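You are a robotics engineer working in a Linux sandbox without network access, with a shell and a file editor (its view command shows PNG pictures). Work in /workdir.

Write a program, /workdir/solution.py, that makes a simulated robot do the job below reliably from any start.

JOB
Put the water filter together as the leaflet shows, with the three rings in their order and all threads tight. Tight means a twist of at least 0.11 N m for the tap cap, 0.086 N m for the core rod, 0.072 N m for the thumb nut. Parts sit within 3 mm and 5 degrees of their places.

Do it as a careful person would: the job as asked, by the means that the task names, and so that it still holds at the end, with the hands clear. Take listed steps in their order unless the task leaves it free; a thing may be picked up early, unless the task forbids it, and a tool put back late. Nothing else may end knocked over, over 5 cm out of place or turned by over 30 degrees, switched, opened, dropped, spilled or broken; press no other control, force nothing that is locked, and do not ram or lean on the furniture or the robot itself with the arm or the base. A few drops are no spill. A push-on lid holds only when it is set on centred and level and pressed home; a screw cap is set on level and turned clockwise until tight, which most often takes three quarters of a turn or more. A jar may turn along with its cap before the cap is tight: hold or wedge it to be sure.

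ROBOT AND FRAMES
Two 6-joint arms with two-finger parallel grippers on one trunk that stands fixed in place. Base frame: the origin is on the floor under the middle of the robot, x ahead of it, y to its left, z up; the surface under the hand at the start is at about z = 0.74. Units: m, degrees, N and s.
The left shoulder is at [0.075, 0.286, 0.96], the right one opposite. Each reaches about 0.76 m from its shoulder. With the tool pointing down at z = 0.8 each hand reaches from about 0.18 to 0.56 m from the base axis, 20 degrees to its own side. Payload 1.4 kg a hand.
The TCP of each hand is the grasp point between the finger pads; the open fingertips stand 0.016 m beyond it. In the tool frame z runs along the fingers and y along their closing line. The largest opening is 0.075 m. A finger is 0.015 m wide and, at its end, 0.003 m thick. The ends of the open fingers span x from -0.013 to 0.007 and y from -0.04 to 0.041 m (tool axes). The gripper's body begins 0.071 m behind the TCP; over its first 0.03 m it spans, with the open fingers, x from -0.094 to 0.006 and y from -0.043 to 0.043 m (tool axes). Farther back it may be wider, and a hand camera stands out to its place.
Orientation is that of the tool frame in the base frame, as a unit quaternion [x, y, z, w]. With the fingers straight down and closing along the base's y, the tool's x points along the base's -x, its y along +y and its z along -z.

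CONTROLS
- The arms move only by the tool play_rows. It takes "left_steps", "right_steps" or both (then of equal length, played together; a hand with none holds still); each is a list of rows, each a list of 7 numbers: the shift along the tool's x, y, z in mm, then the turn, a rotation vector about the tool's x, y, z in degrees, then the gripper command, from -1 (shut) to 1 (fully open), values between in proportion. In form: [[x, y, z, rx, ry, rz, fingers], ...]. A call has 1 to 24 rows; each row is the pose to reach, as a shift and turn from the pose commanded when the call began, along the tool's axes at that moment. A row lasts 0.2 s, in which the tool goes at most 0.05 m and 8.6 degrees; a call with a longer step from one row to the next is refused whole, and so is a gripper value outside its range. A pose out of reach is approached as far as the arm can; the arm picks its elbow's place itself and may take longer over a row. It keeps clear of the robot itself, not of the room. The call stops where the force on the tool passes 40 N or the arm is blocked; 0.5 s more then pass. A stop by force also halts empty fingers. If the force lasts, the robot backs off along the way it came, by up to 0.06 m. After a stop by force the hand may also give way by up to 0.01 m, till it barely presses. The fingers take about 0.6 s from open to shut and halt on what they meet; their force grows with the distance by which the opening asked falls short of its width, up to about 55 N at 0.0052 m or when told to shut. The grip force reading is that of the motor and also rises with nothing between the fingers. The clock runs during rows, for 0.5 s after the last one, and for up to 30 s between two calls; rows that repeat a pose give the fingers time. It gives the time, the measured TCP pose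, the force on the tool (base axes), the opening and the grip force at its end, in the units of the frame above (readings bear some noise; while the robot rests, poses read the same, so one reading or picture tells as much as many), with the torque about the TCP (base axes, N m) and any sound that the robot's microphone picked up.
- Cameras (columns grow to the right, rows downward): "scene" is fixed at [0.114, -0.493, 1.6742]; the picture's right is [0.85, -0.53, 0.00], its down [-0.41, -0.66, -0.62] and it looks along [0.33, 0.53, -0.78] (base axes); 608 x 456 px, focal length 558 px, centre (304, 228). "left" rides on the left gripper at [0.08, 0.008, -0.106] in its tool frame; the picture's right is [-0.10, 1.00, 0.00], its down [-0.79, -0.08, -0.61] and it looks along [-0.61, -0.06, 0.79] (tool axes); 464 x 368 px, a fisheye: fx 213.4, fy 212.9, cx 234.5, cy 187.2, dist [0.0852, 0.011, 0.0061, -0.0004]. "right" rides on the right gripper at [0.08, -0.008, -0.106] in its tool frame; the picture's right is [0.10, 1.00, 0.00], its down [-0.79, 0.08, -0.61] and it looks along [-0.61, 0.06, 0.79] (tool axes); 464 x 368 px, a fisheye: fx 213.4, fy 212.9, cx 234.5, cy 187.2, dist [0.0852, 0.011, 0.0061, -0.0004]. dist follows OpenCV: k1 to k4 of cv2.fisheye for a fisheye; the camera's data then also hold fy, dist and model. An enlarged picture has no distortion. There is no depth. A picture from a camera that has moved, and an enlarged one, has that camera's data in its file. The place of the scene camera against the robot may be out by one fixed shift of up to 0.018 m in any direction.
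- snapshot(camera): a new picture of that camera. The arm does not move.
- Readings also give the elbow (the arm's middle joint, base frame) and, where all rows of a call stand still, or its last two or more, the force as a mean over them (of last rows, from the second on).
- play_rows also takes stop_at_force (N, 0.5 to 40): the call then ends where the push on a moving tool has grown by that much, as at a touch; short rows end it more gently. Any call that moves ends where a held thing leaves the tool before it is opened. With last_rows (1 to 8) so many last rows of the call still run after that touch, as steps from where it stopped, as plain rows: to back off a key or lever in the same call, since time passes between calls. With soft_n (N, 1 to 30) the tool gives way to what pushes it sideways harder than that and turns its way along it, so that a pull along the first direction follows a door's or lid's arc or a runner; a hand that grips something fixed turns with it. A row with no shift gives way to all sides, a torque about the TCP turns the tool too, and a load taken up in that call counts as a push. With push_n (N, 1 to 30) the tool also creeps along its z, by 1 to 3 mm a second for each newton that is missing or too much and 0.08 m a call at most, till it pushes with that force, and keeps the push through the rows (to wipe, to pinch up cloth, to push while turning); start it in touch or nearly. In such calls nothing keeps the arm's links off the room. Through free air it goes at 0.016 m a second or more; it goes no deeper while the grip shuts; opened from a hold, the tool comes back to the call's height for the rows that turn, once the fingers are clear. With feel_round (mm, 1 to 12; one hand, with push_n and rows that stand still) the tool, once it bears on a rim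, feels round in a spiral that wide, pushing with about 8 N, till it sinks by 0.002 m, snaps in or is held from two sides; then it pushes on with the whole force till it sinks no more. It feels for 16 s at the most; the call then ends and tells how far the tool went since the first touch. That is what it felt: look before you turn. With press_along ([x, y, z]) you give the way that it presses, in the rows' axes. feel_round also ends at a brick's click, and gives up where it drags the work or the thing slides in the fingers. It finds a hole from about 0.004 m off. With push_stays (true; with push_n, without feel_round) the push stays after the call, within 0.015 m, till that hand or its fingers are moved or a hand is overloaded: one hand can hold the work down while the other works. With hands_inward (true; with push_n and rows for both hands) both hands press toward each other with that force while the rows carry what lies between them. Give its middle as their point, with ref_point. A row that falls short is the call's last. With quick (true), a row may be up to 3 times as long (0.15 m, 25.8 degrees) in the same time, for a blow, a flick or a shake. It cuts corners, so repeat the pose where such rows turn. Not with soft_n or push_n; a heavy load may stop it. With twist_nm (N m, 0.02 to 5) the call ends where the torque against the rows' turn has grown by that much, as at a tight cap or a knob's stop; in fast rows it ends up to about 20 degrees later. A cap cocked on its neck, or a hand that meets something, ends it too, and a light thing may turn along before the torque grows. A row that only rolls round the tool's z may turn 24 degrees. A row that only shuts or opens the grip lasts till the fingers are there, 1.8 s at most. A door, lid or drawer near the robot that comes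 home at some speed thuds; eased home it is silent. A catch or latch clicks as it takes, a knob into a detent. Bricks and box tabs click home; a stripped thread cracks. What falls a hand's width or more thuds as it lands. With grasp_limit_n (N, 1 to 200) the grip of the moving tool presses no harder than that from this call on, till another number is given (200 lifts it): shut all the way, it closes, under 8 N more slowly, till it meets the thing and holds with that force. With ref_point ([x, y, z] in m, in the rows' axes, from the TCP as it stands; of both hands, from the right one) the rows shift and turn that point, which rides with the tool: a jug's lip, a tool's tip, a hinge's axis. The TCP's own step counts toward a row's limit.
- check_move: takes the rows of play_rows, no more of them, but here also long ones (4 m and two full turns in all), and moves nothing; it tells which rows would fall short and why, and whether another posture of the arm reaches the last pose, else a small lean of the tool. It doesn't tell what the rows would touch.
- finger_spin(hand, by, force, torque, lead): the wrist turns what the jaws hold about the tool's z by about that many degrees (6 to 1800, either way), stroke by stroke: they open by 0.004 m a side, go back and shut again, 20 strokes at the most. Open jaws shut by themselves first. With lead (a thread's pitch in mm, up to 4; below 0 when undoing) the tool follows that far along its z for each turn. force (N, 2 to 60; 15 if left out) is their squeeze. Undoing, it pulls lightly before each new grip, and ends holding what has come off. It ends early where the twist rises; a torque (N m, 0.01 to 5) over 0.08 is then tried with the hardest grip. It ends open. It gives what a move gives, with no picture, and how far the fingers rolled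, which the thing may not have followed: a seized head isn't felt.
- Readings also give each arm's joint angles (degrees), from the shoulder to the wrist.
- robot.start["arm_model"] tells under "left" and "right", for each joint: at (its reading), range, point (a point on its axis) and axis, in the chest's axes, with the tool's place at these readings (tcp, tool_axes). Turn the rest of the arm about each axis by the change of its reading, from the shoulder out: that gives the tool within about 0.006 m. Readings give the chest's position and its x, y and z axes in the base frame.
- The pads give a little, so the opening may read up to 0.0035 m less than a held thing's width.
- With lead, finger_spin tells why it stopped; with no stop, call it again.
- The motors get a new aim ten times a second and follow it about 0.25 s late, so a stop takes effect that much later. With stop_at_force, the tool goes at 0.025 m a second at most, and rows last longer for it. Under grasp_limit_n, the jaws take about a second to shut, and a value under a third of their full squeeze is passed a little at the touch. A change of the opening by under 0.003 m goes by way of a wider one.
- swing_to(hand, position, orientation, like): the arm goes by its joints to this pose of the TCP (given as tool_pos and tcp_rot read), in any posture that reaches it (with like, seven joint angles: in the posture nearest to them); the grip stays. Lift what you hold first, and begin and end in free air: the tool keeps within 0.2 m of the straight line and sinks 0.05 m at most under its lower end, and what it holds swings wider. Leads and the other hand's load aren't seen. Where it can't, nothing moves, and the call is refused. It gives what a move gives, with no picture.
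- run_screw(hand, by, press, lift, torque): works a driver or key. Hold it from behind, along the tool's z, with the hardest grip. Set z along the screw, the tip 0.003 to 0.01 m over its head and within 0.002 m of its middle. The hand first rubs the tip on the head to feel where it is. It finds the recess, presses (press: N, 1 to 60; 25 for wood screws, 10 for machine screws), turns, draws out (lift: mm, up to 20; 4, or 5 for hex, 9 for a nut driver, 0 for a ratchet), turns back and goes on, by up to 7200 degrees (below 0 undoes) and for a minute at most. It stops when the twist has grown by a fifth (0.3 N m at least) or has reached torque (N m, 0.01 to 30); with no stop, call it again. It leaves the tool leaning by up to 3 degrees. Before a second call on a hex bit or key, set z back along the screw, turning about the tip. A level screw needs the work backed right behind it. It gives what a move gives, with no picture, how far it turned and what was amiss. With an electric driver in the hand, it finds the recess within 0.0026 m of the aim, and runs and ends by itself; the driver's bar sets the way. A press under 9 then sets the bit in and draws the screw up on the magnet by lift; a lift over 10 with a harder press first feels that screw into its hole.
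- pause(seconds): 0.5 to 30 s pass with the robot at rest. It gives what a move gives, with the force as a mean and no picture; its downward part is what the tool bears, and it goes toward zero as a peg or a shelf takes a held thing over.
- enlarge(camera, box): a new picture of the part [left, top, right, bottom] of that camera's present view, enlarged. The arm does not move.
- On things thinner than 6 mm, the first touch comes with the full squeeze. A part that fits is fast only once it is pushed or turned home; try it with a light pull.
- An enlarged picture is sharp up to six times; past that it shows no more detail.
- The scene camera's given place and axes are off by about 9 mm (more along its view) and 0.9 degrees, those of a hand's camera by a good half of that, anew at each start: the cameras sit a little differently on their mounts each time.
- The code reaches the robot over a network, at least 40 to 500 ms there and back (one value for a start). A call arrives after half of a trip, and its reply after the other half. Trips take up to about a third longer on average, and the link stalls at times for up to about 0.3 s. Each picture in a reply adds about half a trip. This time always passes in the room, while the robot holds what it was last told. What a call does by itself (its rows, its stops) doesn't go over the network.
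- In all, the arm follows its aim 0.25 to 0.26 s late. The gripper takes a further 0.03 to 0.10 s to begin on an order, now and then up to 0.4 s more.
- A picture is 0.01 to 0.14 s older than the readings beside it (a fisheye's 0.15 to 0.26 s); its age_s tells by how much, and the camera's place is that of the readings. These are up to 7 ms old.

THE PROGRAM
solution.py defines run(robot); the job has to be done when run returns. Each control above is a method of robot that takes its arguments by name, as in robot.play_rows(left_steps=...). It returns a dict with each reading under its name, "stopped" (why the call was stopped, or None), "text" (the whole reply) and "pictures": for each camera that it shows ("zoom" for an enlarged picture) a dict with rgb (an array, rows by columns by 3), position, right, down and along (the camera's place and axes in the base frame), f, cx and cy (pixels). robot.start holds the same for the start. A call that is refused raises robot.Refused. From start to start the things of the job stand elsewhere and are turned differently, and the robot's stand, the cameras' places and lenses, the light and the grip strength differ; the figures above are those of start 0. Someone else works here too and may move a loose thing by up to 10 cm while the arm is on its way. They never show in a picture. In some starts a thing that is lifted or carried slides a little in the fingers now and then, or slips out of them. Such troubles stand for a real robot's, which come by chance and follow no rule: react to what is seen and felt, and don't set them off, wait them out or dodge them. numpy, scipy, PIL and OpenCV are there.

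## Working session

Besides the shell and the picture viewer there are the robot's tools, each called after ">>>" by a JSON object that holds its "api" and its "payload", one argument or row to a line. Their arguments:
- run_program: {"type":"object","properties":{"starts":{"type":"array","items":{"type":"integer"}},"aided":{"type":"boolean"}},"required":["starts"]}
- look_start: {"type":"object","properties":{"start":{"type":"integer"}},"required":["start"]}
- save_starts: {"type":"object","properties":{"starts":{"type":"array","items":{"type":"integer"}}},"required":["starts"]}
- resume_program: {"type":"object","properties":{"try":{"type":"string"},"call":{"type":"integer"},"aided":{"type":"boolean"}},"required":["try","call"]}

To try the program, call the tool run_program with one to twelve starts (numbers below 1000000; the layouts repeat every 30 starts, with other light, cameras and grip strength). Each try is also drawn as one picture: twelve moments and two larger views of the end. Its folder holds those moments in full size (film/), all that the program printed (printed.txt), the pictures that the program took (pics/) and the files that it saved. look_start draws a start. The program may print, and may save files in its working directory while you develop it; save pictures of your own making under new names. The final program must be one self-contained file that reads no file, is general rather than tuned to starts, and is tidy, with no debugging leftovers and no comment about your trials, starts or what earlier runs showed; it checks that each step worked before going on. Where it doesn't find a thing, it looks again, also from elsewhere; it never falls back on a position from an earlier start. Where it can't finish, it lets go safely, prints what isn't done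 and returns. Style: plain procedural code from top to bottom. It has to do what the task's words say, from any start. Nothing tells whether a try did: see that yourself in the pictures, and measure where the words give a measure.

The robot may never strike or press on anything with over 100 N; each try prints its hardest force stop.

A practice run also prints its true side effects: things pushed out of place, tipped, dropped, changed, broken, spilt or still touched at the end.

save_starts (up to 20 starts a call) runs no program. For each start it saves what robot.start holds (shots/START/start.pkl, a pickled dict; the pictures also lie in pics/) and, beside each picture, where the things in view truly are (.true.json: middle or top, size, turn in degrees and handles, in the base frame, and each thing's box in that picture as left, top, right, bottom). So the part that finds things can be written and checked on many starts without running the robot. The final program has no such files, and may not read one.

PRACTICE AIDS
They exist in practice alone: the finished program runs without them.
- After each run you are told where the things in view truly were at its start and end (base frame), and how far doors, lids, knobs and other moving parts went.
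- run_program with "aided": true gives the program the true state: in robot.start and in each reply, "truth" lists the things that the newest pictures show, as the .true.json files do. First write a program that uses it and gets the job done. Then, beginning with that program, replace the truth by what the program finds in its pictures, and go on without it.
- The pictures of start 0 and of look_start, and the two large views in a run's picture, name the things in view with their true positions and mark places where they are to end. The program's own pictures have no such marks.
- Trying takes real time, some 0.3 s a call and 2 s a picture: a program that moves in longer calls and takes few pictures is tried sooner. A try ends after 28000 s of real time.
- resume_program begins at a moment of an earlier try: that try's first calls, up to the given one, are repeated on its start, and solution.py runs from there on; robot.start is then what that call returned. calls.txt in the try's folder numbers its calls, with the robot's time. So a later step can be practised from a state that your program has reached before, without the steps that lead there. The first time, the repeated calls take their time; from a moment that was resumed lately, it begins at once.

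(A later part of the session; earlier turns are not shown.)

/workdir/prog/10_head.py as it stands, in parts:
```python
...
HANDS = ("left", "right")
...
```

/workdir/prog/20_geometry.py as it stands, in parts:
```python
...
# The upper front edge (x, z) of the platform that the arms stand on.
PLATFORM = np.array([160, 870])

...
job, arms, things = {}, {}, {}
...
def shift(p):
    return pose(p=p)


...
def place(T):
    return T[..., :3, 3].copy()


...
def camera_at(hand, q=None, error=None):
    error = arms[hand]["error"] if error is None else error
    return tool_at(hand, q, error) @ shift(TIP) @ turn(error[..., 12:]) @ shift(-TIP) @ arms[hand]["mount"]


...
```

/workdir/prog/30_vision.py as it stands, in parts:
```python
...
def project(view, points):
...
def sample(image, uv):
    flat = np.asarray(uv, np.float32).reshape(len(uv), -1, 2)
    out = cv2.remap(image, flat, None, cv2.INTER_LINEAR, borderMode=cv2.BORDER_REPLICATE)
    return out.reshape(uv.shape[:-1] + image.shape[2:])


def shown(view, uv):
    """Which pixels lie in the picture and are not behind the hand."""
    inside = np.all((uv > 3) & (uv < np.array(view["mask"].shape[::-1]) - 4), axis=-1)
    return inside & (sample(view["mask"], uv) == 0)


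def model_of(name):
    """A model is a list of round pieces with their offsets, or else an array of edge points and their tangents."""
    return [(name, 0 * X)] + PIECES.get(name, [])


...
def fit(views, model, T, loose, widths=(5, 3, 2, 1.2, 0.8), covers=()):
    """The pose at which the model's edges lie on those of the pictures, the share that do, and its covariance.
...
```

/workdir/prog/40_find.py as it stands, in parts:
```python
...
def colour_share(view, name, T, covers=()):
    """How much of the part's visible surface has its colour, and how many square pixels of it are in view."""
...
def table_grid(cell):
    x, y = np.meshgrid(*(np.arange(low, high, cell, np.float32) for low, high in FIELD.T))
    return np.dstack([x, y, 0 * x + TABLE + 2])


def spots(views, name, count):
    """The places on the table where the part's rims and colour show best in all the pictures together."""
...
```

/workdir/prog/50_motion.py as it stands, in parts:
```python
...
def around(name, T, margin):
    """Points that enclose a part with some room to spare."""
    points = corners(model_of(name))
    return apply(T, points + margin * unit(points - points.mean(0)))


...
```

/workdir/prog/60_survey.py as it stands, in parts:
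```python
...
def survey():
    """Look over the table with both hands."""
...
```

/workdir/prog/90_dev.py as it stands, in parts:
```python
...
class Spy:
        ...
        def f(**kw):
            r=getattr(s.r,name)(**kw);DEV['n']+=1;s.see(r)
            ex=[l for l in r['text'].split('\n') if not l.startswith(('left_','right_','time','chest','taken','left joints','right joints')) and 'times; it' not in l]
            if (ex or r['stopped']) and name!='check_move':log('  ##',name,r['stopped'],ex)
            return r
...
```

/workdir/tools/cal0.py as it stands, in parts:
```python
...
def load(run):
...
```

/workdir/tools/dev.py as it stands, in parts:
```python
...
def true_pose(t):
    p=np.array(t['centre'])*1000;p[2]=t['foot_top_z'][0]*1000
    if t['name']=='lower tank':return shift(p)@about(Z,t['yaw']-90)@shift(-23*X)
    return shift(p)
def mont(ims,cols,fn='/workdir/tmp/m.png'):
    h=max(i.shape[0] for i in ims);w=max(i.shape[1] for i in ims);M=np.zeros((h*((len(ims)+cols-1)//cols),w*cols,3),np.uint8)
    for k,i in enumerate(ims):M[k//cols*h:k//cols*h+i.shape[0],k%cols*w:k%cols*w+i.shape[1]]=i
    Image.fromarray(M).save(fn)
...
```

```bash
cd /workdir; wc -l prog/*; for d in runs/008_*; do echo == $d; grep -vE "candidate|^\[[0-9 ]*\] (left|right|[89][0-9]0) " $d/out.txt | cut -d']' -f2- | sed 's/  */ /g' | tr '\n' ';'; echo; grep candidate $d/out.txt | awk '{printf "%s %s %s%s; ", $4,$5,($5=="ring"||$5=="tank")?$6:"",($NF=="had")?"*":""}'; echo; done; tail -7 runs/008_start1/out.txt
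```

```text
   68 prog/10_head.py
  124 prog/20_geometry.py
  214 prog/30_vision.py
  229 prog/40_find.py
  250 prog/50_motion.py
   49 prog/60_survey.py
   43 prog/90_dev.py
  977 total
== runs/008_start1
 fingers left [-4.5 3.2 3.2] 0.84; still moving [-0.8 0.3 -0.3]; fingers right [-6.9 -1.5 4.2] 0.91; tank [-5.8 -0.1 -0.2]; plunger [-6.3 0.1 2.1]; cap [-7.4 -1.1 0.7]; deck [-7.3 1.5 -1.1]; gasket [-7.8 -0.8 1.3]; rod [238. 457.5 -2.1]; red ring [-6.7 -0.5 0.1]; yellow ring [-6.4 -0.1 0.2]; black ring [-6.1 -1.6 0.9]; sleeve [-7.1 1.2 1.3]; plate [-7.3 3.1 -0.7]; nut [-7.5 -1. 0.4]; upper tank [-4.7 3. 0.5]; lid [-5.3 1.7 0.6]; real 226.78 cpu 36.48;
plate 0.75 ; cap 0.73 ; gasket 0.72 ; yellow ring 0.63; red ring 0.62; nut 0.61 ; lid 0.56 ; black ring 0.52; plunger 0.47 ; deck 0.46 ; upper tank 0.45; sleeve 0.4 ; tank 0.38 ; nut 0.32 *; rod 0.22 ; red ring 0.21*; yellow ring 0.21*; red ring 0.2*; 
== runs/008_start12
 still moving [1.2 0.1 0.2]; fingers left [-1.7 7.5 -1.1] 0.86; still moving [-0.9 -0.1 0. ]; fingers right [ 2.8 -0.8 -1.5] 0.88; tank [ 9.3 -3.5 -0.2]; plunger [ 9. -3.2 1.1]; cap [ 9.4 -4.1 0.1]; deck [ 9. -2.9 -1.9]; gasket [ 8.7 -4. -0.6]; rod [ 9.2 -4.1 0. ]; red ring [ 9.1 -3.6 -0.5]; yellow ring [ 9.5 -3.3 0.2]; black ring [ 8.6 -3.2 0.3]; sleeve [ 8.6 -4.3 1.3]; plate [ 9.5 -2.1 -1.4]; nut [ 9.3 -3.8 0.7]; upper tank [10.5 -2. 0.5]; lid [10. -2.8 0.3]; real 210.44 cpu 38.35;
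gasket 0.81 ; plate 0.71 ; cap 0.68 ; red ring 0.67; black ring 0.62; lid 0.6 ; plunger 0.56 ; yellow ring 0.54; rod 0.51 ; deck 0.51 ; sleeve 0.49 ; nut 0.48 ; upper tank 0.45; tank 0.42 ; nut 0.35 *; nut 0.34 *; yellow ring 0.23*; red ring 0.21*; 
== runs/008_start15
 still moving [ 0.9 0.4 -0.1]; fingers left [ 5.1 -2. 1.4] 0.86; fingers right [ 0.7 -5.7 -2.6] 0.9; tank MISSING; plunger [ 5. 2.2 -0. ]; cap [7. 4.8 0.7]; deck [ 2.4 3.9 -1.1]; gasket [3.8 3.5 0.5]; rod [ 6.8 3.4 -1.2]; red ring [4.5 1.9 0.3]; yellow ring [ 7.1 2.4 -0.2]; black ring [ 5.5 3.5 -0.5]; sleeve [300.9 483.4 -3.9]; plate [ 1.7 4.3 -0.4]; nut [8. 3.9 0.2]; upper tank [ 3. 5.5 -0.9]; lid [3.2 5. 0.7]; real 217.31 cpu 35.38;
gasket 0.77 ; plate 0.75 ; black ring 0.64; lid 0.63 ; plunger 0.62 ; cap 0.58 ; deck 0.56 ; red ring 0.55; upper tank 0.5; rod 0.46 ; yellow ring 0.41; nut 0.41 ; nut 0.32 *; sleeve 0.26 ; sleeve 0.25 *; red ring 0.25*; upper tank 0.22*; yellow ring 0.22*; red ring 0.21*; 
== runs/008_start2
 still moving [ 0.1 0.8 -0.3]; still moving [ 0.8 -0.8 -0.2]; fingers left [-6.6 -2.5 5.1] 0.83; still moving [-0.5 0.6 -0.2]; still moving [ 0.6 -0.3 -0.4]; fingers right [-6. 5.3 5.2] 0.88; still moving [-0.4 0.8 0.1]; still moving [ 1.5 -0.2 -0.2]; tank [ 8.8 0.5 -0.2]; plunger [8.1 0.7 0.4]; cap [11.1 -1.6 1.5]; deck [ 8.2 1.2 -1.5]; gasket [11. -1.2 -0.1]; rod MISSING; red ring [ 9.3 -0.7 -0.3]; yellow ring [10.2 -0.9 -0.2]; black ring [11.4 -1.4 1. ]; sleeve [10.9 0.4 -0.4]; plate [ 8.3 2.3 -0.9]; nut [ 7.9 -0.1 -0.1]; upper tank [8.4 3.3 1.7]; lid [8.9 1.9 0.8]; real 237.86 cpu 37.03;
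cap 0.7 ; gasket 0.69 ; plate 0.66 ; nut 0.64 ; yellow ring 0.63; red ring 0.63; black ring 0.61; plunger 0.58 ; lid 0.55 ; deck 0.52 ; sleeve 0.45 ; upper tank 0.4; tank 0.4 ; yellow ring 0.27*; yellow ring 0.24*; nut 0.24 *; red ring 0.23*; 
== runs/008_start4
 fingers left [-1.1 -2.9 1.5] 0.84; still moving [-0.9 0.5 0.4]; still moving [-0.5 0.9 0.6]; fingers right [-2.7 0.2 -3.9] 0.9; still moving [0.7 1. 0.8]; still moving [-0.6 -0.6 -0.3]; still moving [-0.5 0.6 -0.1]; tank [ 6.6 -3.1 -0.3]; plunger [ 5.8 -4.5 2. ]; cap [ 4.7 -3. 0.6]; deck [ 4.9 -2.3 -1.5]; gasket [ 6.4 -3.7 -0.2]; rod [ 6.5 -3.9 -0.6]; red ring [ 6.7 -4.6 0.3]; yellow ring [ 6.2 -3.3 -0.2]; black ring [ 5.6 -3.5 0.7]; sleeve [ 6.7 -3.7 0.8]; plate [ 5.6 -1.4 -0.7]; nut [ 6.5 -3.2 1.1]; upper tank [ 6.7 -1. 0.6]; lid [ 6.1 -2.1 0. ]; real 259.75 cpu 37.76;
cap 0.75 ; plate 0.71 ; gasket 0.67 ; red ring 0.58; lid 0.57 ; black ring 0.57; yellow ring 0.55; nut 0.52 ; rod 0.49 ; plunger 0.49 ; upper tank 0.49; deck 0.46 ; sleeve 0.42 ; tank 0.42 ; nut 0.31 *; nut 0.28 *; yellow ring 0.24*; yellow ring 0.22*; red ring 0.22*; nut 0.2 *; red ring 0.2*; 
== runs/008_start5
 fingers left [-3.4 -1.5 0.4] 0.92; still moving [-0.6 0.5 0.6]; still moving [-0.6 -0.3 0.6]; still moving [-0.3 0.6 0.4]; fingers right [-3.5 2.4 -2. ] 0.87; still moving [ 0.6 -0.4 0.5]; still moving [-0.5 -1.1 -0.6]; still moving [0.2 0.3 0.8]; tank [-8. -0.7 -0.1]; plunger [-9.4 -0.8 0.5]; cap [-8.1 -2. 0.3]; deck [-8.8 0.5 -0.8]; gasket [-9.2 -2.3 -0.7]; rod [-8.6 -2.1 -0.4]; red ring [-8.5 -2.5 0.7]; yellow ring [-9.4 -2.3 0.7]; black ring [-9.2 -0.5 0.6]; sleeve [-9.2 -0.4 0.1]; plate [-7.9 1.6 -0.9]; nut [-9.3 -2.6 0.5]; upper tank [-7. 1.1 0.7]; lid [-7.1 0.1 0.5]; real 216.88 cpu 38.73;
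gasket 0.77 ; plate 0.73 ; nut 0.66 ; lid 0.62 ; cap 0.61 ; sleeve 0.6 ; yellow ring 0.58; black ring 0.57; plunger 0.57 ; deck 0.55 ; upper tank 0.54; rod 0.52 ; red ring 0.51; tank 0.45 ; nut 0.41 *; nut 0.39 *; red ring 0.28*; yellow ring 0.24*; yellow ring 0.23*; red ring 0.23*; 
[35 31] 900 every row is in reach
[36 31] 890 every row is in reach
[37 31] 880 every row is in reach
[38 31] 870 every row is in reach
[39 31] 860 every row is in reach
[40 31] 850 right hand would fall short: row 1 (row 1: the arm would mee
[40 31] real 226.78 cpu 36.48
```

```bash
cd /workdir && sed -i 's/PLATFORM = np.array(\[160, 870\])/PLATFORM = np.array([162, 855])/' prog/20_geometry.py && cat >> tools/dev.py <<'EOF'
def restore(fn):
    d=pickle.load(open(sorted(glob.glob(fn))[-1],'rb'))
    for a,k in((job,'job'),(arms,'arms'),(things,'things')):a.clear();a.update(d[k])
    for v in d['views']:
        v['rgb']=cv2.imdecode(v['rgb'],-1);v['mask']=cv2.imdecode(v['mask'],-1)
    return d
EOF
cat > tmp/t.py <<'EOF'
import sys;sys.path.insert(0,'tools')
from dev import *
ims=[]
for s,n in((1,'rod'),(2,'rod'),(15,'sleeve'),(15,'tank')):
    views=restore(f'runs/008_start{s}/k*survey.pkl')['views'];d=restore(f'runs/008_start{s}/k*mapped.pkl')
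    for v in views:v['pose']=camera_at(v['hand'],v['q'])
    off=np.median([place(things[k]['pose'])-place(true_pose(d['truth'][k])) for k in things],0)
    T=shift(off)@true_pose(d['truth'][n]);T,sc,_=fit(views,model_of(n),T,(2,.3,3),(1.5,1,.7))
    cs=np.array([colour_share(v,n,T) for v in views]);print(s,n,sc,cs[:,0]@cs[:,1]/cs[:,1].sum(),[np.round(place(c)-place(T))[:2] for c in spots(views,n,4)])
    for k in np.argsort(-cs[:,1])[:5]:
        v=views[k];uv=project(v,around(n,T,10));c=(uv.min(0)+uv.max(0))/2;w=int(np.ptp(uv,axis=0).max())
        ims.append(cv2.resize(cv2.getRectSubPix(v['rgb'],(w,w),tuple(map(float,c))),(260,260),interpolation=cv2.INTER_CUBIC))
mont(ims,5)
EOF
python tmp/t.py
```

```text
1 rod 0.5063230022828245 0.9580627556307928 [array([239., 458.]), array([-235.,  180.]), array([-241.,  450.]), array([-311., -120.])]
2 rod 0.5470852041470347 0.9369180096295797 [array([-396.,  714.]), array([-390.,  678.]), array([-342.,  452.]), array([-384., -210.])]
15 sleeve 0.6360481212462107 0.41959338462287854 [array([-16., 125.]), array([-45., -28.]), array([2., 3.]), array([291., 485.])]
15 tank 0.5147020164532492 0.3690109244667914 [array([-187.,  199.]), array([-3., -2.]), array([-53., 220.]), array([-183.,  316.])]
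```

View /workdir/tmp/m.png

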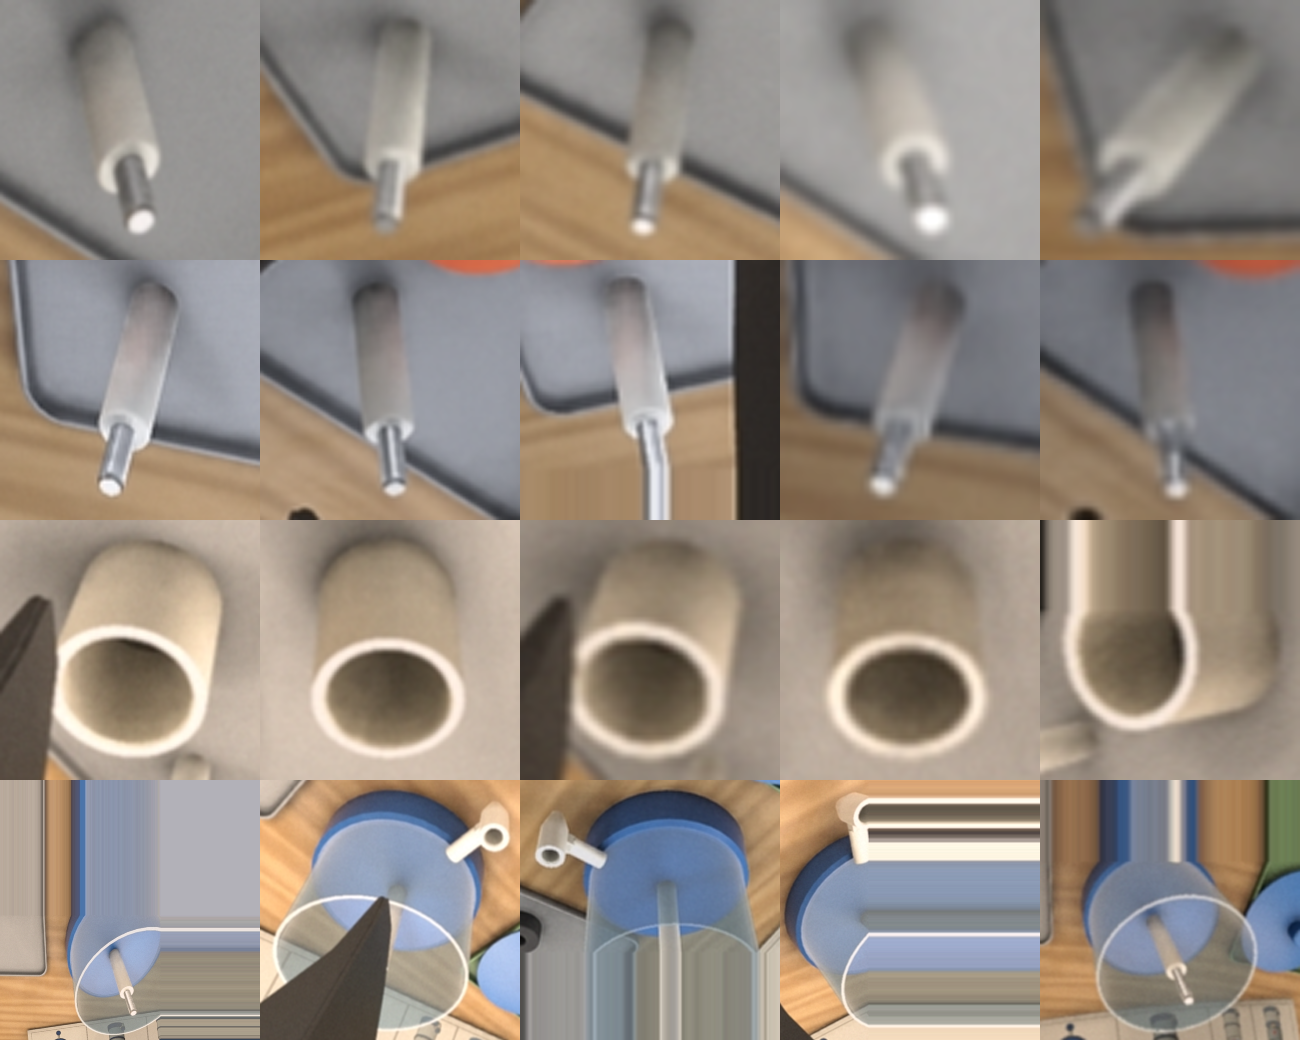

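```bash
cd /workdir && cat > tmp/t.py <<'EOF'
import sys;sys.path.insert(0,'tools')
from dev import *
for s in(1,2,4,5,12,15):
    views=restore(f'runs/008_start{s}/k*survey.pkl')['views'];d=restore(f'runs/008_start{s}/k*mapped.pkl')
    for v in views:v['pose']=camera_at(v['hand'],v['q'])
    c=place(true_pose(d['truth']['rod']))+[-100,78,0];G=c+np.dstack([*np.mgrid[-100:100:10,-80:80:10],np.zeros((20,16))])
    W=table_grid(4)[job['ground']>30][::7]
    for h in HANDS:
        V=[v for v in views if v['hand']==h and v['dist']]
        px=np.vstack([v['rgb'][cv2.erode(v['mask'],np.ones((9,9)))[:]*(np.arange(368)<260)[:,None]>0] for v in V]).astype(float);f=px.mean(0)
        tr=np.median(np.vstack([sample(v['rgb'],project(v,G))[shown(v,project(v,G))] for v in V]),0)
        w=np.median(np.vstack([sample(v['rgb'],project(v,W))[shown(v,project(v,W))] for v in V]),0)
        print(s,h,'hand',f/f[1],'tray',tr/tr[1],'wood',w/w[1],'| tray/hand',tr/f*f[1]/tr[1],'wood/hand',w/f*f[1]/w[1],f[1].round(),w[1])
EOF
python tmp/t.py
```

```text
Traceback (most recent call last):
  File "/workdir/tmp/t.py", line 9, in <module>
    V=[v for v in views if v['hand']==h and v['dist']]
                                            ~^^^^^^^^
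ValueError: The truth value of an array with more than one element is ambiguous. Use a.any() or a.all()
```

```bash
cd /workdir && sed -i "s/and v\['dist'\]\]/and v['dist'] is not None]/" tmp/t.py && python tmp/t.py
```

```text
1 left hand [1.   1.   0.97] tray [0.98 1.   1.02] wood [1.19 1.   0.75] | tray/hand [0.98 1.   1.05] wood/hand [1.19 1.   0.77] 56.0 144.0
1 right hand [1.07 1.   0.94] tray [1.02 1.   0.99] wood [1.25 1.   0.72] | tray/hand [0.96 1.   1.05] wood/hand [1.17 1.   0.77] 46.0 120.0
2 left hand [1.07 1.   1.01] tray [1.04 1.   1.04] wood [1.28 1.   0.76] | tray/hand [0.97 1.   1.04] wood/hand [1.2  1.   0.75] 49.0 124.0
2 right hand [1.02 1.   1.02] tray [1.   1.   1.04] wood [1.22 1.   0.77] | tray/hand [0.98 1.   1.02] wood/hand [1.19 1.   0.76] 41.0 111.0
4 left hand [1.05 1.   0.99] tray [1.   1.   1.03] wood [1.26 1.   0.75] | tray/hand [0.95 1.   1.04] wood/hand [1.2  1.   0.76] 51.0 130.0
4 right hand [1. 1. 1.] tray [0.97 1.   1.04] wood [1.19 1.   0.76] | tray/hand [0.97 1.   1.04] wood/hand [1.19 1.   0.76] 48.0 120.0
5 left hand [1. 1. 1.] tray [0.92 1.   1.07] wood [1.19 1.   0.76] | tray/hand [0.92 1.   1.07] wood/hand [1.2  1.   0.77] 58.0 147.0
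5 right hand [0.98 1.   1.  ] tray [0.95 1.   1.04] wood [1.16 1.   0.75] | tray/hand [0.97 1.   1.05] wood/hand [1.19 1.   0.75] 59.0 144.0
12 left hand [0.96 1.   1.01] tray [0.94 1.   1.06] wood [1.14 1.   0.77] | tray/hand [0.98 1.   1.04] wood/hand [1.19 1.   0.76] 57.0 132.0
12 right hand [1.06 1.   0.94] tray [1.03 1.   0.99] wood [1.23 1.   0.73] | tray/hand [0.96 1.   1.06] wood/hand [1.16 1.   0.78] 51.0 130.0
15 left hand [1.06 1.   0.93] tray [1.02 1.   0.97] wood [1.24 1.   0.71] | tray/hand [0.96 1.   1.05] wood/hand [1.17 1.   0.76] 50.0 124.5
15 right hand [1.15 1.   0.85] tray [1.08 1.   0.92] wood [1.34 1.   0.66] | tray/hand [0.94 1.   1.08] wood/hand [1.16 1.   0.77] 54.0 134.0
```

```bash
cd /workdir && ls -la . prog exp tools runs
```

```text
.:
total 100
drwxr-xr-x 11 agent agent  4096 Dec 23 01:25 .
drwxr-xr-x 22 root  root   4096 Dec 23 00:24 ..
drwxr-xr-x  2 agent agent  4096 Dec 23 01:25 exp
drwxr-xr-x  2 agent agent  4096 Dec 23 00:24 pics
drwxr-xr-x  2 agent agent  4096 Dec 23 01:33 prog
drwxr-xr-x 24 agent agent  4096 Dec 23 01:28 runs
drwxr-xr-x 22 agent agent  4096 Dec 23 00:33 shots
-rw-r--r--  1 agent agent 49201 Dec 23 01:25 solution.py
drwxr-xr-x  2 agent agent  4096 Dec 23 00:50 src
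drwxr-xr-x  3 agent agent  4096 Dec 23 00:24 start0
drwxr-xr-x  2 agent agent  4096 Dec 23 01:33 tmp
drwxr-xr-x  2 agent agent  4096 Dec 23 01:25 tools

exp:
total 12
drwxr-xr-x  2 agent agent 4096 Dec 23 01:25 .
drwxr-xr-x 11 agent agent 4096 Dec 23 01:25 ..
-rw-r--r--  1 agent agent  482 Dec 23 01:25 survey.py

prog:
total 68
drwxr-xr-x  2 agent agent  4096 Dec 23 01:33 .
drwxr-xr-x 11 agent agent  4096 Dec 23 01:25 ..
-rw-r--r--  1 agent agent  4267 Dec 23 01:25 10_head.py
-rw-r--r--  1 agent agent  4478 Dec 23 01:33 20_geometry.py
-rw-r--r--  1 agent agent 11186 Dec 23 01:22 30_vision.py
-rw-r--r--  1 agent agent 12049 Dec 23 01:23 40_find.py
-rw-r--r--  1 agent agent 12177 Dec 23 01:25 50_motion.py
-rw-r--r--  1 agent agent  1908 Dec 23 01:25 60_survey.py
-rw-r--r--  1 agent agent  2645 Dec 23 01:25 90_dev.py

runs:
total 96
drwxr-xr-x 24 agent agent 4096 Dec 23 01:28 .
drwxr-xr-x 11 agent agent 4096 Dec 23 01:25 ..
drwxr-xr-x  4 agent agent 4096 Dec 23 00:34 002_start0
drwxr-xr-x  4 agent agent 4096 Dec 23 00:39 003_start0
drwxr-xr-x  4 agent agent 4096 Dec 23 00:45 004_start0
drwxr-xr-x  4 agent agent 4096 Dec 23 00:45 004_start11
drwxr-xr-x  4 agent agent 4096 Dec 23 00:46 004_start5
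drwxr-xr-x  4 agent agent 4096 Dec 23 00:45 004_start7
drwxr-xr-x  4 agent agent 4096 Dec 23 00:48 005_start11
drwxr-xr-x  4 agent agent 4096 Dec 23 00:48 005_start7
drwxr-xr-x  4 agent agent 4096 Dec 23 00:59 006_start12
drwxr-xr-x  4 agent agent 4096 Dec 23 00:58 006_start14
drwxr-xr-x  4 agent agent 4096 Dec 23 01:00 006_start19
drwxr-xr-x  4 agent agent 4096 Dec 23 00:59 006_start2
drwxr-xr-x  4 agent agent 4096 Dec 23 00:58 006_start3
drwxr-xr-x  4 agent agent 4096 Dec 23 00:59 006_start6
drwxr-xr-x  4 agent agent 4096 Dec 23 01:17 007_start0
drwxr-xr-x  4 agent agent 4096 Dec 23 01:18 007_start7
drwxr-xr-x  4 agent agent 4096 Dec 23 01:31 008_start1
drwxr-xr-x  4 agent agent 4096 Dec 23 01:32 008_start12
drwxr-xr-x  4 agent agent 4096 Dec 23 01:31 008_start15
drwxr-xr-x  4 agent agent 4096 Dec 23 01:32 008_start2
drwxr-xr-x  4 agent agent 4096 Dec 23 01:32 008_start4
drwxr-xr-x  4 agent agent 4096 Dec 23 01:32 008_start5

tools:
total 92
drwxr-xr-x  2 agent agent 4096 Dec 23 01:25 .
drwxr-xr-x 11 agent agent 4096 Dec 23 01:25 ..
-rw-r--r--  1 agent agent  759 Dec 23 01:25 build.py
-rw-r--r--  1 agent agent 1766 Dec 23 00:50 bundle.py
-rw-r--r--  1 agent agent 2509 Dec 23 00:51 cal0.py
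-rw-r--r--  1 agent agent 2836 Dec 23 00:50 cal1.py
-rw-r--r--  1 agent agent 1684 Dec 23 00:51 cal2.py
-rw-r--r--  1 agent agent 1280 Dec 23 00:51 cal3.py
-rw-r--r--  1 agent agent 2101 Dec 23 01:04 cal4.py
-rw-r--r--  1 agent agent 1345 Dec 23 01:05 cal5.py
-rw-r--r--  1 agent agent 3834 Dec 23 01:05 cal6.py
-rw-r--r--  1 agent agent 1798 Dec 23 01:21 col.py
-rw-r--r--  1 agent agent 2294 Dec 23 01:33 dev.py
-rw-r--r--  1 agent agent 2754 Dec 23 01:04 fing.py
-rw-r--r--  1 agent agent 1629 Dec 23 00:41 k2.py
-rw-r--r--  1 agent agent 2369 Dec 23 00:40 kin.py
-rw-r--r--  1 agent agent  883 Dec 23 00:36 lay.py
-rw-r--r--  1 agent agent  768 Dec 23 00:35 leaf.py
-rw-r--r--  1 agent agent 1604 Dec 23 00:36 lib0.py
-rw-r--r--  1 agent agent 3103 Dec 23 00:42 lib1.py
-rw-r--r--  1 agent agent  631 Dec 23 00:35 mont.py
-rw-r--r--  1 agent agent 1615 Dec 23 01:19 stiff.py
-rw-r--r--  1 agent agent 1470 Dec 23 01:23 t_map.py
```

```bash
cd /workdir && cat prog/10_head.py prog/20_geometry.py
```

```text
"""Put the water filter together.

Lengths are in mm and angles in degrees; a pose is a 4 x 4 matrix. Every part is round, so it is found by laying
the edges of its half section over the hand cameras' pictures. The same sightings calibrate the two arms.
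"""
import cv2
import numpy as np
from scipy.spatial.transform import Rotation

X, Y, Z = np.eye(3)
HANDS = ("left", "right")
TABLE = 740.0

# Half sections as (radius, height) above the part's underside.
RING = [(8.7, 0.5), (22, 0.5), (22, 18.5), (21, 20), (9.6, 20), (8.7, 18.5), (8.7, 0.5)]
SECTION = {
    "tank": [(0, 0), (72, 0), (70, 35), (66, 39), (8, 39), (8, 129), (4, 129), (4, 165.4), (3, 167), (0, 167)],
    "tank wall": [(65, 39), (65, 135), (62.5, 135)],
    "tap": [(0, 22), (4.8, 22), (10.5, 39), (10.5, 70), (7.5, 70), (6.5, 68.5), (6.5, 45), (0, 45)],
    "plunger": [(0, 0), (4.5, 0), (6, 2.5), (6, 34.5), (5.1, 36), (0, 36)],
    "cap": [(0, 0), (16, 0), (16, 24.7), (0, 27)],
    "deck": [(4.5, 0), (60, 0), (61, 6), (69.5, 6), (69.5, 18), (67.1, 18), (66, 10), (14, 10), (14, 20.4),
             (13, 22), (4.5, 22), (4.5, 0)],
    "gasket": [(14.6, 0), (28, 0), (28, 9), (14.6, 9), (14.6, 0)],
    "rod": [(0, 0), (8, 0), (8, 62), (4, 63), (4, 84.4), (3, 86), (0, 86)],
    "red ring": RING, "yellow ring": RING, "black ring": RING,
    "sleeve": [(22.8, 1.5), (28, 0), (28, 65), (23.7, 65), (22.8, 63.5), (22.8, 1.5)],
    "plate": [(5.4, 0), (28, 0), (28, 9), (5.4, 9), (5.4, 0)],
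    "nut": [(0, 0), (15, 0), (15, 17.8), (0, 20)],
    "upper tank": [(62, 0), (64.5, 0), (65, 12), (62, 12), (62, 0)],
    "upper wall": [(65, 12), (65, 118), (62.6, 118)],
    "lid": [(0, 0), (60, 0), (61, 6), (67, 6), (67, 10), (11, 15), (13, 35), (11, 37), (0, 37)],
}
CLEAR = ("tank wall", "upper wall")
TAP = np.array([107.7, 0, 0])
PIECES = {"tank": [("tank wall", 0 * X), ("tap", TAP)], "upper tank": [("upper wall", 0 * X)]}

# In the leaflet's order. rims: circles (radius, height) by which the part is spotted; tips: height of the
# fingertips on it; width: what they close on; seat: height of its underside in the finished filter; meets: the
# heights of its underside at which it has to find its way over or into something.
PART = {
    "tank": dict(colour="blue", rims=[(70, 35), (65, 135)], tips=110, width=16, seat=0, meets=[]),
    "plunger": dict(colour="black", rims=[(6, 5), (6, 35)], tips=24, width=12, seat=45, meets=[70]),
    "cap": dict(colour="blue", rims=[(16, 1), (16, 25)], tips=9, width=32, seat=60, meets=[81]),
    "deck": dict(colour="blue", rims=[(69.5, 18)], tips=13.5, width=28, seat=129, meets=[167]),
    "gasket": dict(colour="orange", rims=[(28, 9)], tips=3, width=56, seat=139, meets=[167, 151]),
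    "rod": dict(colour="white", rims=[(8, 5), (8, 32), (8, 60)], tips=44, width=16, seat=151, meets=[167]),
    "red ring": dict(colour="red", rims=[(22, 19)], tips=6, width=44, seat=148, meets=[237, 214]),
    "yellow ring": dict(colour="yellow", rims=[(22, 19)], tips=6, width=44, seat=168, meets=[237, 214]),
    "black ring": dict(colour="black", rims=[(22, 19)], tips=6, width=44, seat=188, meets=[237, 214]),
    "sleeve": dict(colour="white", rims=[(28, 65)], tips=46, width=56, seat=148, meets=[237, 208]),
    "plate": dict(colour="blue", rims=[(28, 9)], tips=3, width=56, seat=213, meets=[237]),
    "nut": dict(colour="white", rims=[(15, 18)], tips=4.5, width=30, seat=222, meets=[237]),
    "upper tank": dict(colour=None, rims=[(64, 12), (64, 118)], tips=100, width=2.5, seat=139, meets=[245, 147]),
    "lid": dict(colour="blue", rims=[(67, 10)], tips=20, width=25, seat=251, meets=[257]),
}

# Ranges of hue, saturation and value.
COLOUR = {
    "blue": [(203, 232), (0.33, 1), (0.1, 1)], "red": [(-5, 12), (0.42, 1), (0.2, 1)],
    "orange": [(11, 21), (0.55, 1), (0.25, 1)], "yellow": [(39, 58), (0.48, 1), (0.25, 1)],
    "black": [(0, 360), (0, 0.4), (0, 0.42)], "white": [(0, 360), (0, 0.2), (0.45, 1)],
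    "wood": [(20, 42), (0.24, 0.56), (0.2, 1)], None: [(0, 360), (0, 1), (0, 1)],
}

# Where the right hand looks at the table from: x, y, height, yaw and pitch. It rests at the last one.
VIEWPOINTS = [(330, -120, 270, 50, 5), (480, -170, 270, 0, 25), (330, -230, 250, -30, 0),
              (510, -420, 240, 25, 22), (270, -420, 270, 30, 5)]

# Joint limits, the lag that friction leaves in each joint, and the play between each motor and its link.
LOWEST = np.array([-140, -85, 20, -87, -87, -117])
HIGHEST = np.array([140, 117, 172, 87, 87, 117])
LAG = np.array([0.3, 0.65, 0.45, 0.42, 0.4, 0.33])
PLAY = np.array([0.15, 0.05, 0.04, 0.05, 0.08, 0.07])
# Stiffness of the joints, from N m a radian to N mm a square degree.
STIFFNESS = np.array([80, 80, 80, 40, 10, 10]) * 1000 * np.radians(1) ** 2
# The upper front edge (x, z) of the platform that the arms stand on.
PLATFORM = np.array([162, 855])

# The middle of the fingers' ends, and a finger's outline from its front root round the tip to its back (tool frame).
TIP = np.array([1.0, 0, 16])
FINGER = np.array([[13, 22, -60], [9, 6.3, -16.7], [6.9, 1.7, 13.6], [4.7, 0, 16], [-8.5, 0, 14.8], [-45, 0.9, -33]])
WIDE_OPEN = 75.0

# The stretch of table within the arms' reach, as its two corners.
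FIELD = np.array([[150, -720], [800, 720]])

# What is known while the job runs.
job, arms, things = {}, {}, {}


# ---------------------------------------------------------------- geometry

def unit(v):
    return v / (np.linalg.norm(v, axis=-1, keepdims=True) + 1e-12)


def pose(R=np.eye(3), p=0 * X):
    T = np.zeros(np.broadcast_shapes(np.shape(R)[:-2], np.shape(p)[:-1]) + (4, 4))
    T[..., :3, :3], T[..., :3, 3], T[..., 3, 3] = R, p, 1
    return T


def shift(p):
    return pose(p=p)


def turn(v):
    """The turn by a rotation vector, or by each of many."""
    R = Rotation.from_rotvec(np.radians(np.reshape(v, (-1, 3)))).as_matrix()
    return pose(R.reshape(np.shape(v) + (3,)))


def about(axis, angle):
    return turn(np.multiply.outer(angle, axis))


def turn_of(T):
    v = Rotation.from_matrix(T[..., :3, :3].reshape(-1, 3, 3)).as_rotvec()
    return np.degrees(v).reshape(T.shape[:-2] + (3,))


def place(T):
    return T[..., :3, 3].copy()


def inverse(T):
    return np.linalg.inv(T)


def apply(T, points):
    return points @ T[:3, :3].T + T[:3, 3]


def heading(v):
    return np.degrees(np.arctan2(v[..., 1], v[..., 0]))


def lean(T):
    return np.degrees(np.arccos(np.clip(T[2, 2], -1, 1)))


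def links(q):
    """Poses of the elbow, the wrist and the tool in the arm's own frame."""
    q = np.moveaxis(q, -1, 0)
    elbow = about(Z, q[0]) @ shift(20 * X) @ about(Y, q[1]) @ shift(264 * Z)
    wrist = elbow @ about(Y, q[2] - 90) @ shift([245, 0, 60])
    hand = wrist @ about(Y, q[3]) @ shift(74 * X) @ about(Z, q[4]) @ about(X, q[5])
    return elbow, wrist, hand @ shift([166.3, 0, -44]) @ about(Y, 90)


def solve_arm(T):
    """Joint angles for a tool pose in the arm's own frame; out of reach they lie beyond the limits."""
    w = place(T @ shift([-44, 0, -166.3]))
    swing = heading(w)
    T = about(Z, -swing) @ T @ about(Y, -90)
    pitch = np.arctan2(-T[..., 2, 0], T[..., 0, 0])
    side = np.degrees(np.arcsin(np.clip(T[..., 1, 0], -1, 1)))
    rest = about(Z, -side) @ about(Y, -np.degrees(pitch)) @ T
    out, up = np.hypot(w[..., 0], w[..., 1]) - 20 - 74 * np.cos(pitch), w[..., 2] + 74 * np.sin(pitch)
    upper, fore = 264, np.hypot(245, 60)
    bend = np.arccos(np.clip((out ** 2 + up ** 2 - upper ** 2 - fore ** 2) / (2 * upper * fore), -1, 1))
    shoulder = np.degrees(np.arctan2(out, up) - np.arctan2(fore * np.sin(bend), upper + fore * np.cos(bend)))
    elbow = np.degrees(bend + np.arctan2(60, 245))
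    roll = np.degrees(np.arctan2(rest[..., 2, 1], rest[..., 1, 1]))
    return np.stack([swing, shoulder, elbow, np.degrees(pitch) - shoulder - elbow + 90, side, roll], -1)


def joint_room(q):
    return np.minimum(q - LOWEST, HIGHEST - q).min(-1)


def arm_base(hand, error):
    """An arm's error is the shift and turn of its base, six joint offsets and the turn of its camera."""
    return arms[hand]["base"] @ shift(error[..., :3]) @ turn(error[..., 3:6])


def tool_at(hand, q=None, error=None):
    """Where the tool truly is at these joint angles (by default the present ones)."""
    q = arms[hand]["links"] if q is None else q
    error = arms[hand]["error"] if error is None else error
    return arm_base(hand, error) @ links(q + error[..., 6:12])[2]


def camera_at(hand, q=None, error=None):
    error = arms[hand]["error"] if error is None else error
    return tool_at(hand, q, error) @ shift(TIP) @ turn(error[..., 12:]) @ shift(-TIP) @ arms[hand]["mount"]


def joints_for(hand, T):
    error = arms[hand]["error"]
    return solve_arm(inverse(arm_base(hand, error)) @ T) - error[6:12]
```

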